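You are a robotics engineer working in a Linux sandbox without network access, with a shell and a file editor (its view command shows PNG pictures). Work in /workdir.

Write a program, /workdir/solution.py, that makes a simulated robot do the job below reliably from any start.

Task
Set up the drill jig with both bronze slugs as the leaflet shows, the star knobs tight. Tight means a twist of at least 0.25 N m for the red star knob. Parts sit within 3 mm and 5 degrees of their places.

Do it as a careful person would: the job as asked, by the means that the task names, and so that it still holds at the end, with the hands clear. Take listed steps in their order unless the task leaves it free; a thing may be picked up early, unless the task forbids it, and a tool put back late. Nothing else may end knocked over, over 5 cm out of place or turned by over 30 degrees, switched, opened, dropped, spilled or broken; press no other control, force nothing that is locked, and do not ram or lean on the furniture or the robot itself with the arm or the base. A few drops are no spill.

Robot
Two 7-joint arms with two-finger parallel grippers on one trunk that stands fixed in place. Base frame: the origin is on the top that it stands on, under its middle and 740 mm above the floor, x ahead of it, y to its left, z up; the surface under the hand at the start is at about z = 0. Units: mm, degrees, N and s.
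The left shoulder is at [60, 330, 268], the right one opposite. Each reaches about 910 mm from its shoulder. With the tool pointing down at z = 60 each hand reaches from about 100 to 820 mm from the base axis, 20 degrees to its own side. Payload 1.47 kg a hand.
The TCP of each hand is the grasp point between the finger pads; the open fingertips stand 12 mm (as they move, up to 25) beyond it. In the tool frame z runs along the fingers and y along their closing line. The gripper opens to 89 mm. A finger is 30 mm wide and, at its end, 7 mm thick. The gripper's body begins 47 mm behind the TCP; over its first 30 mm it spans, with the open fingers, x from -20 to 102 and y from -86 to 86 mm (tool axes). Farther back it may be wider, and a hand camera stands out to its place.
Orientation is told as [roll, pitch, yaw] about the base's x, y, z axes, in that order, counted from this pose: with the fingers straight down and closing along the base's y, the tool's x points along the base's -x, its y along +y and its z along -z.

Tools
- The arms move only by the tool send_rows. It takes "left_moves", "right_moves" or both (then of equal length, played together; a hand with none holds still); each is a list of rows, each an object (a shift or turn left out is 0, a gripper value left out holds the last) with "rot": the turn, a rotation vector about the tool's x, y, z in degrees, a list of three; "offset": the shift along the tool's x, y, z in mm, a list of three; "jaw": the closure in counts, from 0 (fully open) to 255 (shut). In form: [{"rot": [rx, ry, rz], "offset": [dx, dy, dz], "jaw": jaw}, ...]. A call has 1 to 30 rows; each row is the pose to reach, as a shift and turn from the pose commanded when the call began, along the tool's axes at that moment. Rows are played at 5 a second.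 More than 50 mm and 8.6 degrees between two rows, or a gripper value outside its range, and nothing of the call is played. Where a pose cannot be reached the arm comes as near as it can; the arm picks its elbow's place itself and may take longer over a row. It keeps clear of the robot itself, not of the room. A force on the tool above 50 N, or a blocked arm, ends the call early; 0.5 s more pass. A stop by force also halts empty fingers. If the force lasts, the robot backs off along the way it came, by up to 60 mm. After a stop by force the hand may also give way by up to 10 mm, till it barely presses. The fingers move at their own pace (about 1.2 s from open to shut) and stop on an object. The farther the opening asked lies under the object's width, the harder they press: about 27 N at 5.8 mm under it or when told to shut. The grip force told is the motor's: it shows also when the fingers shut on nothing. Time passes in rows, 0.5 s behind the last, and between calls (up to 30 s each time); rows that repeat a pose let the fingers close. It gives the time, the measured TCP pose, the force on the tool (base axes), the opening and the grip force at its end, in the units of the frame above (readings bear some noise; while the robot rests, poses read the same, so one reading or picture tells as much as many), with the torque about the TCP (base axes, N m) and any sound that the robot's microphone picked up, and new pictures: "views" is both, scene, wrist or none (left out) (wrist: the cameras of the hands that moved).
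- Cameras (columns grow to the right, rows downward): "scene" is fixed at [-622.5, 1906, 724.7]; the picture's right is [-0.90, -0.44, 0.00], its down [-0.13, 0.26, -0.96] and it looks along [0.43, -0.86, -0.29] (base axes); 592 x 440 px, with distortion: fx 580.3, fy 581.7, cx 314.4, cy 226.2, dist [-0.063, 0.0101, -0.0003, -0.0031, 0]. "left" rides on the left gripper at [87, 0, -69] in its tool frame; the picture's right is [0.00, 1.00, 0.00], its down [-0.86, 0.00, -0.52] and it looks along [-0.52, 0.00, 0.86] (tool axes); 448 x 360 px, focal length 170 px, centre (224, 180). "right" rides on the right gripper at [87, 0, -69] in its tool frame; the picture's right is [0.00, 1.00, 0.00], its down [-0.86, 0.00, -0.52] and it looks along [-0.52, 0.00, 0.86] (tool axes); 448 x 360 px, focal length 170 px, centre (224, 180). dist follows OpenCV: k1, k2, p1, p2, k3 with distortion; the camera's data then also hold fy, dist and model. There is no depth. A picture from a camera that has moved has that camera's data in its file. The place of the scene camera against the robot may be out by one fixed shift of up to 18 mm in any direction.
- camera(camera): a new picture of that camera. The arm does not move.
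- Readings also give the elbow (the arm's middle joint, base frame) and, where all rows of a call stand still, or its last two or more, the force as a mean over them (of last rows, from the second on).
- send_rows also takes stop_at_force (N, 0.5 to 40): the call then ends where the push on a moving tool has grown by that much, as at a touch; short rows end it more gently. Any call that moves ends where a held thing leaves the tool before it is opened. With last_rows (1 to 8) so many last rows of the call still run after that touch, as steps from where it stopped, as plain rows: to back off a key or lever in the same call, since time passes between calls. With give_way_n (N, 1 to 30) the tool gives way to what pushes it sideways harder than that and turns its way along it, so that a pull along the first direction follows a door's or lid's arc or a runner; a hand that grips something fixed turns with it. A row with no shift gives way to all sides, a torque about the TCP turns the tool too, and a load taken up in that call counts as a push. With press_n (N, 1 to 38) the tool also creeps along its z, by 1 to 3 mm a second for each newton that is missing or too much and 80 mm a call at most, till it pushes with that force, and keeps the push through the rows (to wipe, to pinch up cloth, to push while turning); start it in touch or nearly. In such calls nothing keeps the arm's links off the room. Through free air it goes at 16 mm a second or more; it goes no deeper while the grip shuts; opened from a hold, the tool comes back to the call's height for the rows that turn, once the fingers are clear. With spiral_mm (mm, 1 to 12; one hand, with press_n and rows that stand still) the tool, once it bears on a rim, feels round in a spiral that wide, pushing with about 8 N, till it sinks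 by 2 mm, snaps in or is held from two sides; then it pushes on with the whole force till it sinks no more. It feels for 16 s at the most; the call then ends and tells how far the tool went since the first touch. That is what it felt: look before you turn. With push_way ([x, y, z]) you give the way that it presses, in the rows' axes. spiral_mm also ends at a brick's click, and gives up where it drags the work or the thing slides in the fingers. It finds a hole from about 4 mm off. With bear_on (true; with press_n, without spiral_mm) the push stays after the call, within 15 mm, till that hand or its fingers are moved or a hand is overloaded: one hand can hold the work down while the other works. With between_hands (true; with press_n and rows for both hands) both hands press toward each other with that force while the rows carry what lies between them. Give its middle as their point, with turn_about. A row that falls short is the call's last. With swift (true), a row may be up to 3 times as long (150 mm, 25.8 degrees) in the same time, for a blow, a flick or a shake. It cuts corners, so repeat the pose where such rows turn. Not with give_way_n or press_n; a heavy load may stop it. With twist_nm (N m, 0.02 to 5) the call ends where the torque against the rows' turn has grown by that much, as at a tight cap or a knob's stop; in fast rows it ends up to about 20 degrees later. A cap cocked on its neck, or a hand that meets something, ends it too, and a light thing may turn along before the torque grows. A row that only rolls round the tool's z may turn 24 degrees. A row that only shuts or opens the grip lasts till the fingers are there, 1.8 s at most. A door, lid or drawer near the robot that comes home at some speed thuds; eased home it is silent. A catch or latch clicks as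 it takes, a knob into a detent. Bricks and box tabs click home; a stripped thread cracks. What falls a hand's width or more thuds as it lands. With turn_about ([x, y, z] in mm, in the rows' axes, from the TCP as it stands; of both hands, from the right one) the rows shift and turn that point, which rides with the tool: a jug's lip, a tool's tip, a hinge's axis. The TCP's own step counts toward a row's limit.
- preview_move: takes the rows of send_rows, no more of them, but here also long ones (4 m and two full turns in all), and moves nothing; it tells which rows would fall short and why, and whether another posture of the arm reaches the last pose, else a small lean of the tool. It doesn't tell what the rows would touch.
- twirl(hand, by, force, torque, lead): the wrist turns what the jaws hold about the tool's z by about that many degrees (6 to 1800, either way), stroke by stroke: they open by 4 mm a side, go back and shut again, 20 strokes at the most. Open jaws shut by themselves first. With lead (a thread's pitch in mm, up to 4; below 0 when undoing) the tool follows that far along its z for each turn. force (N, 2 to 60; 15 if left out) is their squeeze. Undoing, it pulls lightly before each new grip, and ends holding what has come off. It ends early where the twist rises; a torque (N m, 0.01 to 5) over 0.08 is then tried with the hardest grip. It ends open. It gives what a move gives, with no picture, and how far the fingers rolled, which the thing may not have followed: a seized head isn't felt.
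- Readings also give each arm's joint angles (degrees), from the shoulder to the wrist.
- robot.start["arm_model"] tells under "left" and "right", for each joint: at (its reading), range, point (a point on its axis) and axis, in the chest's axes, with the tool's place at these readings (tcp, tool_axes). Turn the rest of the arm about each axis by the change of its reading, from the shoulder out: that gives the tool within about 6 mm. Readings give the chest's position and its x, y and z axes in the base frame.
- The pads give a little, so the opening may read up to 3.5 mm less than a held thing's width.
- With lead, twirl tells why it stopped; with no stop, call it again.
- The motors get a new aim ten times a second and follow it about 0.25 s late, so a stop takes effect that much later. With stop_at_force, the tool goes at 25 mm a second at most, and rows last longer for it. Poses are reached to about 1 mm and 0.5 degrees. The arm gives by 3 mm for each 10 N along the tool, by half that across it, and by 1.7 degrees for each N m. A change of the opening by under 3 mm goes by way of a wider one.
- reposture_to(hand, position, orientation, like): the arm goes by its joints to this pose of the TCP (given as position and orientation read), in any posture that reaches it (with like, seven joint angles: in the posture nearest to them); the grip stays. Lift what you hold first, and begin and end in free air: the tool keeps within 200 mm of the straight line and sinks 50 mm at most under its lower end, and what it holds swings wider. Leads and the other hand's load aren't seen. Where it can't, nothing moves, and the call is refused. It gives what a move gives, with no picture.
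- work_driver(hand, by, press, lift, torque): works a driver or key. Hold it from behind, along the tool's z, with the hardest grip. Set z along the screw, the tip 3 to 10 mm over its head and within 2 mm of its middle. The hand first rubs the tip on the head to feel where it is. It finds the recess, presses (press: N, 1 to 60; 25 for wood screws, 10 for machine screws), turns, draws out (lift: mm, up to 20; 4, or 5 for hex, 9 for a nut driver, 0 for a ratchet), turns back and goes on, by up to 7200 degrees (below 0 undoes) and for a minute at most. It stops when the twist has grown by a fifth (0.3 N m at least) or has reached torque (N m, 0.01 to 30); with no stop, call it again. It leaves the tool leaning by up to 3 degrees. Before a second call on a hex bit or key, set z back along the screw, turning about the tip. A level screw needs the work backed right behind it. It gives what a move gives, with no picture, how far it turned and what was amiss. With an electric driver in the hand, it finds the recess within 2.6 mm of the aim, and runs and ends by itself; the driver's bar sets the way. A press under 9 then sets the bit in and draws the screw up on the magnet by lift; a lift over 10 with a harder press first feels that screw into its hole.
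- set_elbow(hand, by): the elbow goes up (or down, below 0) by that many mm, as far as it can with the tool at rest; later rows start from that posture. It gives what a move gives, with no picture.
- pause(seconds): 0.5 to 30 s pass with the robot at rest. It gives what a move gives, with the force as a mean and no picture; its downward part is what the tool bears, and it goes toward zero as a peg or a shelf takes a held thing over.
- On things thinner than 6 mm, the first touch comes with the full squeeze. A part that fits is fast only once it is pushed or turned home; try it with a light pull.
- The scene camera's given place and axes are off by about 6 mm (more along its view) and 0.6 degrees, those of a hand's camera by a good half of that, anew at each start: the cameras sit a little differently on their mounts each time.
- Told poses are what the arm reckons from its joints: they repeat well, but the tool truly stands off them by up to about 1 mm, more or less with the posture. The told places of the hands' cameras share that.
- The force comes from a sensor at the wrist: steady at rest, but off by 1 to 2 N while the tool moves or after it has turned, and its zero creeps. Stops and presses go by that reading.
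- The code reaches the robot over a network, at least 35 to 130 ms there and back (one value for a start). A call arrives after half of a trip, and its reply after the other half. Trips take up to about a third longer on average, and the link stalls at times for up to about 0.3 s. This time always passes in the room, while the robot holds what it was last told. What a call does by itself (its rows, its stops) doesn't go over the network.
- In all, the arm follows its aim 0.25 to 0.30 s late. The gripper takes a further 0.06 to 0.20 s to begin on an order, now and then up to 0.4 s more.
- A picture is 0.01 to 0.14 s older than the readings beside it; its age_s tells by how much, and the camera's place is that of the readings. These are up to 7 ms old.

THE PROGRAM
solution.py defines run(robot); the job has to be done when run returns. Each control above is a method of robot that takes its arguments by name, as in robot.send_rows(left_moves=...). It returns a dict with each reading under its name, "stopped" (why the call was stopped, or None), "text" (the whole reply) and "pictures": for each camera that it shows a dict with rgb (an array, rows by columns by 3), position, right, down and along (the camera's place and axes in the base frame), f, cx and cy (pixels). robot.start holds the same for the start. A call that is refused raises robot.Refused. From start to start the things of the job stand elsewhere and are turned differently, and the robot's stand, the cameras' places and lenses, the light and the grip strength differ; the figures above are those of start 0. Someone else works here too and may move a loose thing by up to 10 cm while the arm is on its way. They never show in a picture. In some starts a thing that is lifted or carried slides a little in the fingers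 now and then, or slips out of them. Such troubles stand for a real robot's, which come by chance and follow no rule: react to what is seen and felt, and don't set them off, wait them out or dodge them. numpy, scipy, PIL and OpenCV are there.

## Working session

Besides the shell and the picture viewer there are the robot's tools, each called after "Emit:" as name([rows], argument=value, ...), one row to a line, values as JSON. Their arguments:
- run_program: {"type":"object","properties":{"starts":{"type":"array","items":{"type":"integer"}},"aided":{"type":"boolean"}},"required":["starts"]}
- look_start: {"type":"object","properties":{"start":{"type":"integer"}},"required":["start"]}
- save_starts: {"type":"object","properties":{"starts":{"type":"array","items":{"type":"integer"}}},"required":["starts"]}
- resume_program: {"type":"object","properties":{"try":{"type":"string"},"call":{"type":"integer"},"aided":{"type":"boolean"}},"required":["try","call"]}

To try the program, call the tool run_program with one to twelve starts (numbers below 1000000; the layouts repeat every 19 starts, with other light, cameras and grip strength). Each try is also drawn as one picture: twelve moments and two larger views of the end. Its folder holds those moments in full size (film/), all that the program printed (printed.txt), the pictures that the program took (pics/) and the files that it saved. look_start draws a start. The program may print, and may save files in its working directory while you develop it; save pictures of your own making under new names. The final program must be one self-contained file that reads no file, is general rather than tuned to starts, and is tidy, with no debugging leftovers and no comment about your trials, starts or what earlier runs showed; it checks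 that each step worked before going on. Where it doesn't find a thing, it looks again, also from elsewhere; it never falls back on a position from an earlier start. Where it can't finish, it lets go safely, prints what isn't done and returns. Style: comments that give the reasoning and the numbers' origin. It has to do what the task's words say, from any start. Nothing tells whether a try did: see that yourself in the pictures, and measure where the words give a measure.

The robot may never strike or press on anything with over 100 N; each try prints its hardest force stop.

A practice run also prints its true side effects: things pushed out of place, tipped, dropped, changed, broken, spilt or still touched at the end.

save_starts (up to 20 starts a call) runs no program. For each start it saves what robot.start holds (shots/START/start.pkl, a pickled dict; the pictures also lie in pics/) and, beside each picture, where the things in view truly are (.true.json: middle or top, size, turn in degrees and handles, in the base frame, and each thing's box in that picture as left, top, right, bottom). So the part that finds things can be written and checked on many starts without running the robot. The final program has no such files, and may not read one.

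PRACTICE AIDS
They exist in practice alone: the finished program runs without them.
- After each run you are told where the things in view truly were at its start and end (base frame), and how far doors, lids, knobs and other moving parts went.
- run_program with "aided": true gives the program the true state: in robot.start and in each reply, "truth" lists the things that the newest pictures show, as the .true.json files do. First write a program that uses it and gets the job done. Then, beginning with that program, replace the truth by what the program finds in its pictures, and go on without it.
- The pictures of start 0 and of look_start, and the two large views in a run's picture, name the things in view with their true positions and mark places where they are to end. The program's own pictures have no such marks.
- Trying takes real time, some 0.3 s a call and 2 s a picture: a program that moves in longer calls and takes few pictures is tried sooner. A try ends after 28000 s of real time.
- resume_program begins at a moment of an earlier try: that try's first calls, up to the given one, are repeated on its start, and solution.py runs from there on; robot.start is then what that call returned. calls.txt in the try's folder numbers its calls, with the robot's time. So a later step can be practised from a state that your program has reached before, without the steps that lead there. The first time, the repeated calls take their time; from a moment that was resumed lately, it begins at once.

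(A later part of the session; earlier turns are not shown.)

View /workdir/runs/013_start57/film.png

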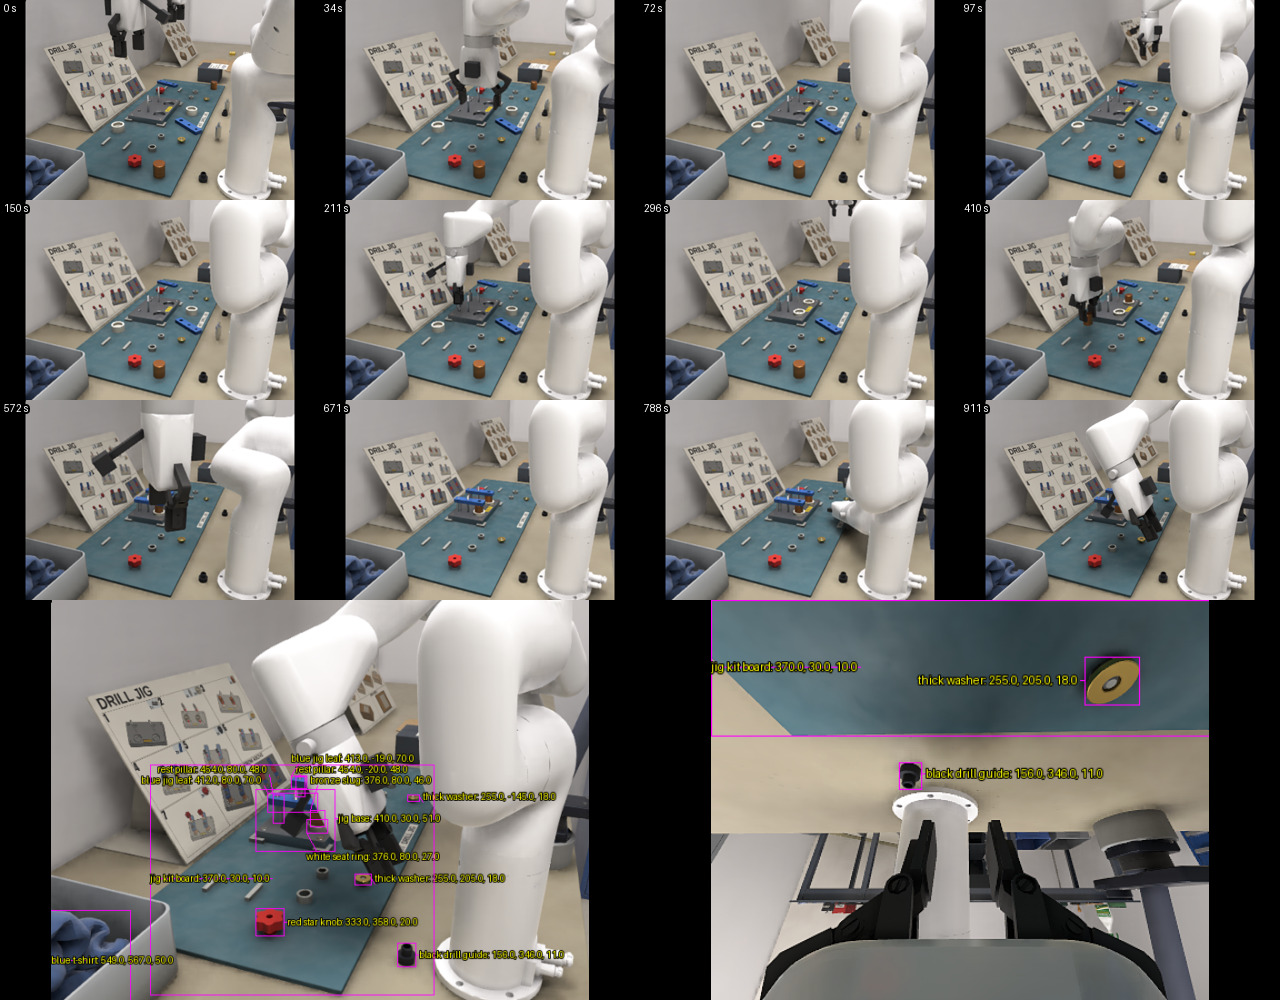

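```bash
cd /workdir; wc -l src/*.py; cat src/10_head.py; cat src/60_arm.py
```

```text
  104 src/10_head.py
  199 src/20_shapes.py
  292 src/30_view.py
  124 src/40_find.py
   71 src/45_check.py
  132 src/50_bench.py
  291 src/60_arm.py
  222 src/70_plan.py
  371 src/80_job.py
 1806 total
"""Sets up the drill jig as its leaflet shows.

The leaflet's steps: rest pillars and seat rings, slugs, leaves, drill guides, washers, star knobs.
The program finds the jig, calibrates the hand cameras on it and surveys the bench. For each part
it then looks closely, stands the part up if it has tipped over, picks it, checks it in the hand,
feels it into its place and checks it there. Units are mm, degrees and N.
"""
import contextlib
import itertools

import cv2
import numpy as np
from scipy import ndimage
from scipy.spatial.transform import Rotation

UP = np.array([0., 0., 1.])
TOOL_DOWN = np.diag([-1., 1., -1.])     # the tool's axes at orientation [0, 0, 0]
SIDES = ('left', 'right')


# ---------------------------------------------------------------------------- poses

def turn(vector):
    """Rotation matrix of a rotation vector in degrees."""
    return Rotation.from_rotvec(vector, degrees=True).as_matrix()


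def turn_of(R):
    return Rotation.from_matrix(R).as_rotvec(degrees=True)


def tool_axes(orientation):
    return Rotation.from_euler('xyz', orientation, degrees=True).as_matrix() @ TOOL_DOWN


def orientation_of(R):
    return Rotation.from_matrix(R @ TOOL_DOWN).as_euler('xyz', degrees=True)


def unit(v):
    return v / (np.linalg.norm(v, axis=-1, keepdims=True) + 1e-12)


def angle_between(a, b):
    return np.degrees(np.arccos(np.clip(unit(a) @ unit(b), -1, 1)))


def heading(v):
    return np.degrees(np.arctan2(v[..., 1], v[..., 0]))


def level(degrees):
    """The level unit vector with this heading."""
    return np.array([np.cos(np.radians(degrees)), np.sin(np.radians(degrees)), 0.])


class Pose:
    """A position p and axes R (as columns)."""

    def __init__(self, p, R=np.eye(3)):
        self.p, self.R = np.array(p, float), np.array(R, float)

    def __matmul__(self, other):
        return Pose(self.outer(other.p), self.R @ other.R)

    def inverse(self):
        return Pose(-self.p @ self.R, self.R.T)

    def outer(self, points):
        return np.asarray(points) @ self.R.T + self.p

    def inner(self, points):
        return (np.asarray(points) - self.p) @ self.R

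    def shifted(self, by):
        return Pose(self.p + by, self.R)

    def at_height(self, z):
        return Pose([self.p[0], self.p[1], z], self.R)

    def flattened(self):
        return Pose([*self.p[:2], 0], turn(heading(self.R[:, 0]) * UP))

    def nudged(self, step):
        """Shifted by step[:3] and turned about its own origin by step[3:]."""
        return Pose(self.p + step[:3], turn(step[3:]) @ self.R)

    def step_to(self, other):
        return np.concatenate([other.p - self.p, turn_of(other.R @ self.R.T)])

    @property
    def axis(self):
        return self.R[:, 2]

    @property
    def tilt(self):
        return angle_between(self.axis, UP)


ORIGIN = Pose([0, 0, 0])


class Trouble(Exception):
    """A step did not go as planned; the job looks again and tries anew."""


# ---------------------------------------------------------------------------- the arms

MARGINS = (2, 4, 8, 12)                 # mm of room round the hand, from just enough to plenty
OPEN = 89.
TOUCH = 4.                              # N, twice what the wrist's sensor may be off in motion
STILL = {'offset': [0, 0, 0]}
TOUCHED = 'changed by as much as was asked'     # how the robot tells that stop_at_force ended a call


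def stacked(poses):
    return np.array([pose.p for pose in poses]), np.array([pose.R for pose in poses])


class Chain:
    """An arm's kinematics in a given frame, for many postures at once."""

    def __init__(self, start, side, frame):
        model, to_frame = start['arm_model'][side], frame.inverse()
        chest = to_frame @ Pose(start['chest position'], np.transpose(start['chest axes']))
        self.points, self.axes = chest.outer(model['point']), unit(np.array(model['axis']) @ chest.R.T)
        self.tool = to_frame @ Pose(start[side + '_position'], tool_axes(start[side + '_orientation']))
        self.at, self.ahead = np.array(model['at']), heading(chest.R[:, 0])
        # Keep off the joints' ends, off the stretched elbow and off the folded wrist.
        self.limits = np.array(model['range']) + [4, -4]
        self.limits[3, 0], self.limits[5] = 35, (-60, 140)

    def forward(self, q):
        """The tool's positions and axes, and the joints' points and axes."""
        R, t, points, axes = np.tile(np.eye(3), (len(q), 1, 1)), np.zeros((len(q), 3)), [], []
        for i in range(7):
            points.append(R @ self.points[i] + t)
            axes.append(R @ self.axes[i])
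            step = turn(axes[-1] * (q[:, i, None] - self.at[i]))
            R, t = step @ R, np.einsum('nij,nj->ni', step, t - points[-1]) + points[-1]
        return R @ self.tool.p + t, R @ self.tool.R, np.stack(points, 1), np.stack(axes, 1)

    def solve(self, poses, near=None):
        """The postures for these poses and which of them exist: elbow up, or like the one given."""
        p, R = stacked(poses)
        if near is None:
            wrist = heading(p - 200 * R[:, :, 2] - self.points[0])
            q, sense = np.tile([0., 10, 0, 120, 0, 50, 0], (len(p), 1)), np.sign(self.axes[0, 2])
            q[:, 0] = sense * (wrist - self.ahead)
            q[:, 6] = sense * (270 - heading(R[:, :, 1]) + wrist)
        else:
            q = np.tile(near, (len(p), 1))
        free = [0, 1, 3, 4, 5, 6]
        for _ in range(25):
            at, tool, points, axes = self.forward(q)
            miss = np.hstack([p - at, 200 * np.radians(turn_of(R @ tool.transpose(0, 2, 1)))])
            J = np.concatenate([np.cross(axes, at[:, None] - points), 200 * axes], 2)[:, free]
            step = np.degrees(np.linalg.solve(J @ J.transpose(0, 2, 1) + 100 * np.eye(6), J @ miss[..., None])[..., 0])
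            q[:, free] += step / np.maximum(1, np.abs(step).max(1, keepdims=True) / 25)
            if np.abs(step).max() < 0.05:
                break
        q = (q + 180) % 360 - 180
        within = ((q > self.limits[:, 0]) & (q < self.limits[:, 1])).all(1)
        return q, (np.linalg.norm(miss, axis=1) < 1) & (within | (near is not None))

    def wrist_is_clear(self, q, relief):
        """Checks the wrist's housing and the forearm, as balls of 50 mm, against the relief."""
        _, _, points, axes = self.forward(q)
        wrist, forearm = points[:, 5], unit(points[:, 3] - points[:, 5])
        balls = np.stack([wrist - 35 * axes[:, 5], wrist + 35 * axes[:, 5], wrist + 90 * forearm], 1)
        # The elbow's limit keeps them off the arm's own column.
        at_own_column = np.linalg.norm((balls - self.points[0])[..., :2], axis=-1) < COLUMN_RADIUS + 56
        return ((balls[..., 2] - 60 > relief.under(balls, 50)) | at_own_column).all(1)


class Unreachable(Trouble):
    """The arm can't go that way; nothing was touched."""


class Arm:
    """One arm. Its poses are in the jig's frame as this arm reckons it."""

    def __init__(self, robot, side):
        self.robot, self.side, self.reading = robot, side, robot.start
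        self.mount, self.tint = ORIGIN, None
        self.load = None                # the part that it holds,
        self.held = None                # that part's pose in the tool's frame,
        self.held_width = None          # and the opening at which it was gripped
        self.missed = []                # poses that the robot turned out not to reach
        self.set_frame(ORIGIN)
        # A camera's told pose is off by a shift that doesn't turn with the hand. So it is read only
        # once, calibrated in the tool's frame, and from then on follows from the tool's pose.
        told = robot.start['pictures'][side]
        axes = Rotation.from_matrix(np.column_stack([told['right'], told['down'], told['along']])).as_matrix()
        self.eye = self.pose.inverse() @ Pose(told['position'], axes)

    def set_frame(self, frame):
        self.frame, self.chain = frame, Chain(self.robot.start, self.side, frame)
        self.shoulder = self.chain.points[0] * [1, 1, 0]

    @property
    def pose(self):
        return self.frame.inverse() @ Pose(self.reading[self.side + '_position'],
                                           tool_axes(self.reading[self.side + '_orientation']))

    @property
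    def width(self):
        return self.reading[self.side + '_gripper_width']

    @property
    def joints(self):
        return np.array(self.reading[self.side + '_joint angles'], float)

    def skin(self):
        points = hand_points(self.width, self.width)
        return np.vstack([points, self.held.outer(self.load.shape.skin)]) if self.load else points

    def view(self, in_hand=False):
        """The last reading's picture, in the jig's frame with the load masked out, or in the tool's frame."""
        load = self.held.outer(1.1 * self.load.shape.skin) if self.load and not in_hand else ()
        view = View(self.reading['pictures'][self.side], ORIGIN if in_hand else self.pose, self.width,
                    self.eye, self.mount, load)
        if self.tint is not None:
            view.sort_colours(self.tint)
        return view

    def look(self):
        self.rows([STILL], views='wrist')       # a still row gives the picture along with the tool's pose
        return self.view()

    def call(self, control, **arguments):
        """Runs one of the robot's controls and returns why it stopped early, or None."""
        try:
            self.reading = getattr(self.robot, control)(**arguments)
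        except self.robot.Refused as refusal:
            raise Unreachable(f'the robot refused: {refusal}') from None
        stopped = self.reading['stopped']
        if self.load and stopped and TOUCHED not in stopped:
            self.reading = self.robot.pause(seconds=1)      # fingers that have lost their part need a moment to shut
        if self.load and self.width < self.held_width - 5:
            part, self.load = self.load, None
            below = (self.pose @ self.held).p
            part.put(Pose([*below[:2], ground_height(below) + part.shape.height / 2]))
            raise Trouble(f'the {part.shape.name} slipped out of the fingers')
        return stopped

    def rows(self, rows, **options):
        return self.call('send_rows', **{self.side + '_moves': rows}, **options)

    def grip(self, width):
        """Opens to this width, or shuts with the full squeeze for 0."""
        if abs(width - self.width) > 1:
            self.rows([{'jaw': jaw_for(width)}] * 2)

    def release(self, width):
        self.load = None
        self.grip(width)

    def follow(self, poses, touch=None):
        """Takes the tool through these poses. With touch (N) it stops at a touch and returns True."""
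        for first in range(0, len(poses), 20):      # 20 rows turn by under 180 degrees
            start, stretch = self.pose, poses[first:first + 20]
            rows = [{'offset': start.inner(pose.p).tolist(), 'rot': turn_of(start.R.T @ pose.R).tolist()}
                    for pose in stretch + stretch[-1:]]
            stopped = self.rows(rows, **{'stop_at_force': touch} if touch else {})
            if 'short by' in self.reading['text'] and np.linalg.norm(self.pose.step_to(stretch[-1])) > 4:
                self.missed.append(poses[-1])
                raise Unreachable('the arm fell short')
            if stopped and TOUCHED in stopped:
                return True
            if stopped:
                raise Trouble(f'the arm was stopped: {stopped}')
        return False

    def line(self, *goals, touch=None, pace=40):
        poses = [self.pose]
        for goal in goals:
            start, step = poses[-1], poses[-1].step_to(goal)
            count = int(max(np.linalg.norm(step[:3]) / pace, np.linalg.norm(step[3:]) / 8)) + 1
            poses += [start.nudged(step * (k + 1) / count) for k in range(count)]
        return self.follow(poses[1:], touch)

    def room(self, poses, skin, relief):
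        """For each pose the widest margin that the hand has (0 if it can't be there), and the posture."""
        p, R = stacked(poses)
        points = np.float32(p)[:, None] + np.float32(skin) @ np.float32(R).transpose(0, 2, 1)
        room, q, clear = np.zeros(len(p)), np.zeros((len(p), 7)), np.arange(len(p))
        for margin in MARGINS:
            clear = clear[(points[clear, :, 2] > relief.under(points[clear], margin) - 0.2).all(1)]
            room[clear] = margin
        for pose in self.missed:
            room[(np.linalg.norm((p - pose.p)[:, :2], axis=1) < 30) & ((R * pose.R).sum((1, 2)) > 2.9)] = 0
        clear = np.flatnonzero(room)
        if len(clear):
            q[clear], exists = self.chain.solve([poses[i] for i in clear])
            room[clear] *= exists & self.chain.wrist_is_clear(q[clear], relief)
        return room, q

    def overhead(self, p, R, skin, relief, margin):
        """How far the tool would have to rise at these poses to pass safely over everything."""
        points = p[..., None, :] + skin @ np.swapaxes(R, -1, -2)
        return (np.maximum(relief.under(points, margin), TALLEST_LOOSE) + 8 - points[..., 2]).max(-1)

    def safely_over(self, pose, skin, relief):
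        """The pose, raised as far as needed; beside a wall or a column a slim margin has to do."""
        rises = [self.overhead(pose.p, pose.R, skin, relief, margin) for margin in (12, 2, 0)]
        return pose.shifted(UP * max(next((rise for rise in rises if rise < 300), 100), 0))

    def route(self, start, goal, skin, relief):
        """Postures on a clear way between two poses, the lowest and most direct that there is.

        The way is straight between postures, which keeps the wrist's roll off its ends. Where a
        column is in the way, the hand comes out into the open to turn.
        """
        def out_front(pose):
            spoke = (pose.p - self.shoulder) * [1, 1, 0]
            return Pose(self.shoulder + 330 * unit(unit(spoke) + unit(-self.shoulder)) + pose.p * UP, pose.R)

        ways = [[goal], [out_front(goal), goal], [out_front(start), goal], [out_front(start), out_front(goal), goal]]
        for margin, way, cruise in itertools.product((10, 2), ways, (0, 135, 165, 200, 250, 320)):
            stops = [pose.at_height(max(pose.p[2], cruise)) for pose in [start] + way]
            first, found = self.chain.solve(stops[:1], self.joints)
            rest, exist = self.chain.solve(stops[1:])
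            if found.all() and exist.all():
                q = np.vstack([first, rest])
                q = np.vstack([np.linspace(a, b, 2 + int(np.abs(b - a).max() / 2.5)) for a, b in zip(q, q[1:])])
                p, R = self.chain.forward(q)[:2]
                if self.overhead(p, R, skin, relief, margin).max() < 5 and self.chain.wrist_is_clear(q, relief).all():
                    return stops[0], q, stops[-1]
        raise Unreachable('no clear way was found')

    def swing(self, q, end):
        """Goes along these postures by the joints, which also keeps the elbow where it belongs."""
        # The robot wants each stretch near a straight line, so the shoulder turns 45 degrees at most.
        progress = np.cumsum(np.abs(np.diff(q, axis=0, prepend=q[:1])) @ [1, 1, 0, 0.5, 0, 0, 0]) // 45
        corners = np.flatnonzero((np.diff(progress) > 0) | (np.abs(np.diff(q, axis=0)).max(1) == 0))
        for i in [*corners[corners < len(q) - 3], len(q) - 1]:
            pose = self.frame @ (end if i == len(q) - 1 else Pose(*(x[0] for x in self.chain.forward(q[i:i + 1])[:2])))
            stopped = self.call('reposture_to', hand=self.side, position=pose.p.tolist(),
                                orientation=orientation_of(pose.R).tolist(), like=q[i].tolist())
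            if stopped:
                raise Trouble(f'the arm was stopped: {stopped}')

    def glide(self, q, end):
        """Goes along these postures by rows, gently enough to carry a part."""
        poses, way = [self.pose], [Pose(p, R) for p, R in zip(*self.chain.forward(q)[:2])][1:-1] + [end]
        for here, ahead in zip(way, way[1:]):
            step = poses[-1].step_to(ahead)
            if np.linalg.norm(step[:3]) > 38 or np.linalg.norm(step[3:]) > 7.9:
                poses.append(here)
        self.line(*poses[1:], end)

    def draw_back(self):
        """Moves a little toward the jig and so away from the columns, where the robot bars many moves."""
        way = self.pose.p * [1, 1, 0]
        if np.linalg.norm(way) > 220:
            with contextlib.suppress(Unreachable):
                self.line(self.pose.shifted(-35 * unit(way)), touch=TOUCH)

    def travel(self, goal, relief):
        """Goes to the goal, or to the lowest safe place straight above it."""
        skin = self.skin()
        goal = self.safely_over(goal, skin, relief)
        usual, other = (self.glide, self.swing) if self.load else (self.swing, self.glide)
        for move in (usual, other, usual):
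            try:
                first, q, last = self.route(self.safely_over(self.pose, skin, relief), goal, skin, relief)
                if first.p[2] > self.pose.p[2] + 1:
                    self.line(first)
                move(q, last)
                if last.p[2] > goal.p[2] + 1:
                    self.line(goal)
                return
            except Unreachable as trouble:
                reason = trouble
                if relief.under(self.pose.outer(skin), 30).max() == TALL:
                    self.draw_back()
        self.missed.append(goal)
        raise reason

    def rise(self, relief):
        for _ in range(3):
            with contextlib.suppress(Unreachable):
                return self.line(self.safely_over(self.pose, self.skin(), relief))
            self.draw_back()
        raise Unreachable('the hand could not be raised')

    def downward(self, point, roll):
        """The tool pointing down at this point; at roll 0 its camera is on the far side from the shoulder."""
        return Pose(point, turn((heading(point - self.shoulder) + 180 + roll) * UP) @ TOOL_DOWN)

    def park(self, relief):
        goal = self.downward(self.shoulder + 450 * level(self.chain.ahead + PARK_HEADING[self.side]) + 300 * UP, 0)
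        if np.linalg.norm(self.pose.p - goal.p) > 20:
            self.travel(goal, relief)
```

```bash
cd /workdir; cat src/70_plan.py; cat src/50_bench.py
```

```text
# ---------------------------------------------------------------------------- planning grips

# How far above a part's bottom the fingertips go, to clear what the part is set into.
GRIP_HEIGHT = {PILLAR: 25, RING: 14, SLUG: 18, LEAF: 2, GUIDE: 12, WASHER: 0.7, KNOB: 12}
# The turns about its axis at which a part can be gripped: a knob on its flats, a leaf on its sides.
GRIP_SPINS = {LEAF: (0, 180), KNOB: range(0, 360, 60)}
SLANTS = range(-30, 76, 15)             # the tool's lean; it is the camera that goes down or up


def spun(degrees):
    return Pose([0, 0, 0], turn(degrees * UP))


def pitched(degrees):
    return Pose([0, 0, 0], turn([0, degrees, 0]))


def width_across(shape, R):
    """The opening at which the pads meet the shape, for tool axes R in the shape's frame."""
    return np.ptp(np.vstack([layer[2] for layer in shape.layers]) @ R[:2, 1])


class Plan:
    """A way to pick a part up, and where to put it down if it can't go home in that grip."""

    def __init__(self, merit, arm, part, grip, gap, aside=None):
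        self.merit, self.arm, self.grip, self.aside = merit, arm, grip, aside
        self.pick, self.width = part.pose @ grip, width_across(part.shape, grip.R)
        self.opening = self.width + 2 * gap
        self.before = approach(self.pick)


def approach(pick):
    """Where the last stretch to a grip begins: as nearly above as the pads' planes allow."""
    closing = pick.R[:, 1]
    return pick.shifted(30 * unit(UP - closing * closing[2]))


def room_to_pick(arm, part, grips, gap, relief):
    width = width_across(part.shape, grips[0].R)
    picks = [part.pose @ grip for grip in grips]
    room, q = arm.room(picks + [approach(pick) for pick in picks], hand_points(width, width + 2 * gap), relief)
    return np.minimum(*np.split(room, 2)), q[:len(picks)]


def ease(room, q):
    """The merit of a pose: room round the hand, and joints well within their travel."""
    strain = np.maximum(0, np.abs(q - [0, 0, 0, 115, 0, 65, 0]) - [999, 999, 999, 50, 60, 50, 130]).sum(1)
    return np.where(room > 0, 4 * np.log2(np.maximum(room, 1)) - strain / 8, -np.inf)


def seat_for(arm, shape, home, grip, relief, roll):
    """The best way to hold a part at its home in this grip: its merit and the part's pose.

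    A round part may be turned at will; the wrist should then stay near the given roll.
    """
    width = width_across(shape, grip.R)
    homes = [home @ spun(spin) for spin in ((0,) if shape is LEAF else range(0, 360, 15))]
    room, q = arm.room([each @ grip for each in homes], hand_points(width, width + 10), relief)
    # A knob is turned to and fro afterwards, so there the wrist starts in the middle of its travel.
    merit = ease(room, q) - (np.abs(q[:, 6]) / 10 if shape is KNOB else np.abs(q[:, 6] - roll) / 90)
    return merit.max(), homes[merit.argmax()]


def direct_plan(arm, part, home, relief):
    """The best grip along the part's axis in which this arm can take it home, or None."""
    shape, best = part.shape, None
    if part.pose.tilt > 35:
        return None
    for gap, higher in itertools.product((7, 3.5), (0, 0.8, 2, 4, 6)):
        tips = GRIP_HEIGHT[shape] + higher - shape.height / 2
        if tips > shape.widest[1] - 2.2 or (best and best.merit > 12 - 0.8 * higher - (7 - gap)):
            continue
        grips = [Pose([along, 0, tips + tip_reach(width_across(shape, R))], R)
                 for spin in GRIP_SPINS.get(shape, range(0, 360, 15)) for R in [turn(spin * UP) @ TOOL_DOWN]
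                 for along in ((0, -12, 12, -24, 24) if shape is LEAF else (0,))]
        room, q = room_to_pick(arm, part, grips, gap, relief)
        merits = ease(room, q) - 0.8 * higher - (7 - gap) - np.abs(q[:, 6]) / 120 - [abs(g.p[0]) / 6 for g in grips]
        for k in np.argsort(-merits)[:10 if shape is LEAF else 1]:
            if merits[k] > (best.merit if best else -np.inf) and seat_for(arm, shape, home, grips[k], relief, 0)[0] > -np.inf:
                best = Plan(merits[k], arm, part, grips[k], gap)
    return best


def slanted_grip(shape, width, pitch, slant, goal, clearance):
    """Where the pads hold a part best if it is picked at one pitch and put down at another.

    The part's y is the closing line. Returns the merit, the grip, and how far the part then has to
    fall because a fingertip reaches the ground first; or None.
    """
    R = turn([0, slant - pitch, 0]) @ TOOL_DOWN
    across, along = R[:, 0], R[:, 2]
    span = np.arange(-30., 30.1)
    tips = raster(span, span, 0).reshape(-1, 3)[:, [0, 2, 1]]
    corners = tips[:, None] + FINGER_HALF * np.array([across, -across])
    at_pick, at_goal = ((corners @ up[2]).min(1) + shape.lowest(up) for up in (pitched(pitch).R, pitched(goal).R))
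    fall = np.maximum(0, 1.5 - at_goal)
    # The pads touch a round part along a line. Their outer 1.5 mm are left for errors.
    line = np.arange(shape.widest[0] + 0.5, shape.widest[1])[:, None] * UP
    sideways, deep = (line - tips[:, None]) @ across, (tips[:, None] - line) @ along
    touching = (np.abs(sideways) < FINGER_HALF - 1.5) & (deep > 1.5) & (deep < 32)
    length = touching.sum(1)
    inset = (touching * np.minimum(np.minimum(deep, FINGER_HALF - np.abs(sideways)), 8)).sum(1) / np.maximum(length, 1)
    lever = np.abs(touching @ line[:, 2]) / np.maximum(length, 1)
    under_palm = tips @ along - (shape.skin @ along).min() < tip_reach(width) + BODY_BACK - 6
    usable = (at_pick > clearance) & (fall <= (12 if goal else 0)) & (length >= 4) & under_palm
    merit = np.where(usable, 0.6 * np.minimum(length, 16) + inset - 0.4 * fall - 0.15 * lever, -np.inf)
    k = merit.argmax()
    return (merit[k], Pose(tips[k] - tip_reach(width) * along, R), fall[k]) if usable[k] else None


def free_spots(arm, part, relief):
    """Level, open places near a part where it can stand and be picked up again with ease."""
    spots = raster(np.arange(-330., 100, 25), np.arange(-350., 351, 25), 0).reshape(-1, 3)
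    spots[:, 2] = ground_height(spots)
    rim = spots[:, None] + raised(circle(part.shape.reach + 8), 0)
    reach = np.linalg.norm((spots - arm.shoulder)[:, :2], axis=1)
    usable = (ground_height(rim) == spots[:, 2:]).all(1) & (spots[:, 2] < BASE_TOP) & (reach > 260) & (reach < 620)
    open_to = [relief.under(rim, margin).max(1) <= spots[:, 2] + 0.1 for margin in (12, 30)]
    cost = np.linalg.norm(spots - part.pose.p, axis=1) + 150 * ~open_to[1] + 300 * (relief.under(spots, 110) > 140)
    spots = [spots[k] for k in np.argsort(cost) if usable[k] and open_to[0][k]][:60]
    hands = [arm.downward(spot + 30 * UP, roll) for spot in spots for roll in (-90, 0, 90)]
    room = arm.room(hands, hand_points(20, 50), relief)[0].reshape(-1, 3) if spots else ()
    return [spot for spot, each in zip(spots, room) if np.count_nonzero(each) > 1][:40]


def spot_for(arm, part, grip, goal, fall, relief):
    """The best tool pose to put a part down at this pitch, with its merit."""
    width, lying = width_across(part.shape, grip.R), pitched(goal)
    spots = free_spots(arm, part, relief)
    for first in range(0, len(spots), 8):
        poses = [Pose(spot + (part.shape.lowest(lying.R) + fall) * UP) @ spun(spin) @ lying @ grip
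                 for spot in spots[first:first + 8] for spin in range(0, 360, 30)]
        room, q = arm.room(poses, hand_points(width, width + 14), relief)
        merit = ease(room, q) - np.abs(q[:, 6]) / 120 - np.arange(len(poses)) / 100
        if merit.max() > 6 or (merit.max() > -np.inf and first + 8 >= len(spots)):
            return merit.max(), poses[merit.argmax()]
    return -np.inf, None


def relay_plan(arm, part, relief, turning):
    """A slanted grip in which this arm can put the part down in the open, or None.

    With turning the part is stood up; as the hand can lean about 100 degrees in all, a part that is
    upside down is laid down first. Without, it is only fetched out of a tight corner.
    """
    shape, options, known = part.shape, [], {}
    if 30 < part.pose.tilt < 150 and shape is not LEAF:
        level_line = heading(part.pose.R.T @ np.cross(UP, part.pose.axis))
        spins = (level_line - 90, level_line + 90)
    else:
        spins = GRIP_SPINS.get(shape, range(0, 360, 15))
    for gap, clearance in ((7, 1.5), (4, 1.5), (7, 4), (7, 9.5)):
        choices = []
        for spin in spins:
            R = (part.pose @ spun(spin)).R
            pitch = round(np.degrees(np.arctan2(-R[2, 0], R[2, 2])))
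            width = width_across(shape, turn(spin * UP))
            for slant, goal in itertools.product(SLANTS, (pitch,) if not turning else (0,) if abs(pitch) < 135 else (-90, 90)):
                final = (slant + goal - pitch + 180) % 360 - 180
                if -36 < final < 81:
                    key = pitch, slant, goal, clearance
                    if key not in known:
                        known[key] = slanted_grip(shape, width, *key)
                    if known[key]:
                        merit, grip, fall = known[key]
                        choices.append((merit - (abs(slant) + abs(final)) / 30, spun(spin) @ grip, grip, goal, fall, key))
        if choices:
            room, q = room_to_pick(arm, part, [choice[1] for choice in choices], gap, relief)
            options += [(choice[0] + extra - (7 - gap) / 2, gap, *choice[1:])
                        for choice, extra in zip(choices, ease(room, q)) if extra > -np.inf]
    best, spots = None, {}
    for merit, gap, grip, unspun, goal, fall, key in sorted(options, key=lambda option: -option[0]):
        if key not in spots and len(spots) < 6:
            spots[key] = spot_for(arm, part, unspun, goal, fall, relief)
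            if merit + spots[key][0] > (best.merit if best else -np.inf):
                best = Plan(merit + spots[key][0], arm, part, grip, gap, spots[key][1])
    return best


def best_plan(arms, part, home, bench):
    """The best way to take the part home, or else to bring it a step nearer to that; or None.

    The first arm is preferred a little. Without a home, the part is only to be moved aside.
    """
    reliefs = {arm: bench.relief(arm.side, part) for arm in arms}
    ways = [lambda arm: home and direct_plan(arm, part, home, reliefs[arm]),
            lambda arm: relay_plan(arm, part, reliefs[arm], True),
            lambda arm: relay_plan(arm, part, reliefs[arm], False)]
    if 2 < part.pose.tilt < 35:
        # A part that leans on an edge can also be gripped as if it lay level.
        levelled = Part(part.shape, Pose(part.pose.p, part.pose.flattened().R), part.sureness)
        ways.append(lambda arm: relay_plan(arm, levelled, reliefs[arm], True))
    for way in ways:
        plans = [plan for plan in map(way, arms) if plan]
        if plans:
            return max(plans, key=lambda plan: plan.merit + 1.5 * (plan.arm is arms[0]))
    return None


def viewpoints(arm, point, relief, height=0):
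    """Two tool poses from which the camera sees a point from nearby, about at right angles."""
    poses = [Pose([*(point + back * R[:, 0])[:2], max(point[2] + 95, 115) + height + up], R)
             for yaw in range(0, 360, 20) for R in [turn(yaw * UP) @ TOOL_DOWN]
             for back in (-60, 0, 55, 110) for up in (0, 45)]
    skin = hand_points(OPEN, OPEN)
    room, q = arm.room(poses, skin, relief)
    eyes = np.array([pose.outer(CAMERA_AT) for pose in poses])
    sight = point + np.linspace(0.15, 0.9, 30)[:, None, None] * (eyes - point)
    usable = ((room >= 8) & (arm.overhead(*stacked(poses), skin, relief, 8) < 1)
              & (sight[..., 2] > relief.under(sight, 8)).all(0))
    rays = unit(eyes - point)
    # The camera sees best along its own axis, 31 degrees off the vertical, where nothing glares.
    cost = (np.linalg.norm(eyes - point, axis=1) + 2 * np.abs(np.degrees(np.arccos(rays[:, 2])) - 29)
            + 0.15 * np.abs(q[:, 6] - arm.joints[6]) + np.where(usable, 0, np.inf))
    apart = np.degrees(np.arccos(np.clip(rays @ rays.T, -1, 1)))
    pairs = cost[:, None] + cost + 8 * np.maximum(0, 38 - apart) + 0.2 * np.abs(q[:, 6, None] - q[:, 6])
    if not np.isfinite(pairs.min()):
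        return []
    return [poses[k] for k in sorted(np.unravel_index(pairs.argmin(), pairs.shape), key=lambda k: cost[k])]


# ---------------------------------------------------------------------------- the bench

SURVEYED = np.array([(-400., -415.), (230., 415.)])     # the kit board and the bench round it
TALLEST_LOOSE = BOARD_TOP + PILLAR.height + 2           # what may stand anywhere, seen or not
TALL = 1000.
# An arm's column is 56 mm in radius, but the robot mostly keeps its hands some 15 mm off it.
BARE_COLUMN_RADIUS, COLUMN_RADIUS = 56., 72.
PARK_HEADING = {'left': 160., 'right': -160.}           # an idle arm points back, out of the way


class Part:
    """A part and where it was last seen; station is set once it is home."""

    def __init__(self, shape, pose, sureness):
        self.shape, self.sureness, self.station = shape, sureness, None
        self.setbacks = 0
        self.put(pose)

    def put(self, pose):
        either_way_up = self.shape in (SLUG, LEAF, WASHER)
        self.pose = pose @ Pose([0, 0, 0], turn([180, 0, 0])) if either_way_up and pose.axis[2] < 0 else pose


class Relief:
    """A map of heights. It has no overhangs, so a hand that is clear of it can leave straight up."""

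    LOW, STEP = np.array([-800., -1200.]), 2.
    CELLS = raster(np.arange(LOW[0], 400, STEP), np.arange(LOW[1], 1200, STEP), 0)

    def __init__(self, heights, prisms):
        """prisms: (points whose hull is the footprint, height) to stand on the given heights."""
        canvas = np.zeros(self.CELLS.shape[:2], np.float32)
        for points, height in sorted(prisms, key=lambda prism: prism[1]):
            corners = np.int32(((points[:, 1::-1] - self.LOW[::-1]) / self.STEP).round())
            cv2.fillConvexPoly(canvas, cv2.convexHull(corners), float(height))
        self.grown = {0: np.maximum(np.float32(heights), canvas)}

    def under(self, points, margin):
        """The greatest height within margin of each point."""
        if margin not in self.grown:
            size = 1 + 2 * int(margin / self.STEP)
            self.grown[margin] = cv2.dilate(self.grown[0], cv2.getStructuringElement(cv2.MORPH_ELLIPSE, (size, size)))
        cell = np.int32((points[..., :2] - self.LOW) / self.STEP + 0.5).clip(0, np.array(self.CELLS.shape[:2]) - 1)
        return self.grown[margin][cell[..., 0], cell[..., 1]]


class Bench:
    """What is known of the work area."""

    def __init__(self, jig, shoulders):
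        """jig: its frame as seen from the robot's base; shoulders: by side, in the base frame."""
        self.parts, self.fixed, self.jig, self.shoulders = [], {}, jig, shoulders
        self.posts = jig.inner([ORIGIN.p, *shoulders.values()])
        self.map_obstacles(COLUMN_RADIUS)

    def map_obstacles(self, column_radius):
        x, y = Relief.CELLS[..., 0], Relief.CELLS[..., 1]
        heights = ground_height(Relief.CELLS)
        # Other people's things stand beyond the board's ends: a tub, a parcel, another leaflet.
        heights[(y > 416) & (x > -25)] = 135
        heights[(y < -440) & (x > -200)] = 85
        heights[(y < -550) & (x > 60)] = LEAFLET_TOP
        leaflet = np.minimum((x - LEAFLET_X) * np.tan(np.radians(60)), LEAFLET_TOP)
        heights = np.where((np.abs(y) < LEAFLET_HALF) & (x > LEAFLET_X), leaflet, heights)
        heights[x > LEAFLET_X + 195] = TALL                 # the wall right behind the leaflet
        # The robot itself: the camera mast's foot, clamp and leaning pole, each arm's column, and
        # the shoulder's housing, which juts out at right angles to the parked arm.
        own = [(circle(54), 60), (rectangle(100, 32, -38), 125), (circle(30), 200), (rectangle(180, 35, -195), TALL)]
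        own += [(circle(radius, *at[:2]), height) for at in self.shoulders.values()
                for radius, height in ((65, 20), (column_radius, TALL))]
        studs = [(stud.skin + at.p, STUD_TOP) for stud, at in STUDS]
        for side, idle in zip(SIDES, SIDES[::-1]):
            housing = self.shoulders[idle] + 75 * level(PARK_HEADING[idle] - np.copysign(90, PARK_HEADING[idle]))
            robot = [(self.jig.inner(raised(outline, 0)), height)
                     for outline, height in own + [(circle(55, *housing[:2]), TALL)]]
            self.fixed[side] = Relief(heights, HOLDERS + studs + robot)

    def relief(self, side, without=None):
        """Everything that stands in the way of the arm on this side."""
        prisms = []
        for part in self.parts:
            pose = part.pose if part.station is None else home_of(part.shape, part.station)
            for low, high, outline, _ in part.shape.layers if part is not without else ():
                points = pose.outer(np.vstack([raised(outline, low), raised(outline, high)]))
                prisms.append((points, points[:, 2].max()))
        return Relief(self.fixed[side].grown[0], prisms)

    def loose(self, shape):
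        return sorted((part for part in self.parts if part.shape is shape and part.station is None),
                      key=lambda part: (part.setbacks // 3, -part.sureness))

    def placed(self, shape):
        return {part.station: part for part in self.parts if part.shape is shape and part.station is not None}

    def built(self):
        """The shapes that stand on the jig, with their poses."""
        parts = [(part.shape, part.pose) for part in self.parts if part.station is not None]
        return [(BASE, Pose([0, 0, BASE_TOP - BASE.height / 2]))] + STUDS + parts

    def exposed(self):
        """The parts on the jig that no later part holds down."""
        return [part for part in self.parts if part.station is not None
                and part.station not in self.placed(HELD_DOWN_BY.get(part.shape))]

    def free_stations(self, shape, point):
        """The stations that still lack this shape, the nearest first."""
        return sorted(set(STATIONS) - set(self.placed(shape)), key=lambda y: abs(y - point[1]))

    def station_of(self, part, above=0.):
        """The free station at which the part is home, or at most so far above that; or None."""
        return next((station for station in self.free_stations(part.shape, part.pose.p)
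                     if is_home(part.shape, part.pose, station, above)), None)

    def ground(self, points):
        """The height of what a loose part would lie on at these points."""
        heights = ground_height(points)
        for leaf in self.placed(LEAF).values():
            heights[(np.abs(points - leaf.pose.p)[..., :2] < [55, 14]).all(-1)] = leaf.pose.p[2] + LEAF.height / 2
        return heights

    def taken(self, point):
        """Whether no loose part can be here."""
        return bool((point[0] > LEAFLET_X and abs(point[1]) < LEAFLET_HALF) or point[0] > LEAFLET_X + 190
                    or np.linalg.norm((self.posts - point)[:, :2], axis=1).min() < 58)

    def knows(self, fit):
        """Whether what was seen is one of the known parts."""
        return any(np.linalg.norm((part.pose.p - fit.pose.p)[:2]) < 18 if part.shape is fit.shape
                   else np.linalg.norm(part.pose.p - fit.pose.p) < 10 and part.sureness > fit.sureness
                   for part in self.parts)
```

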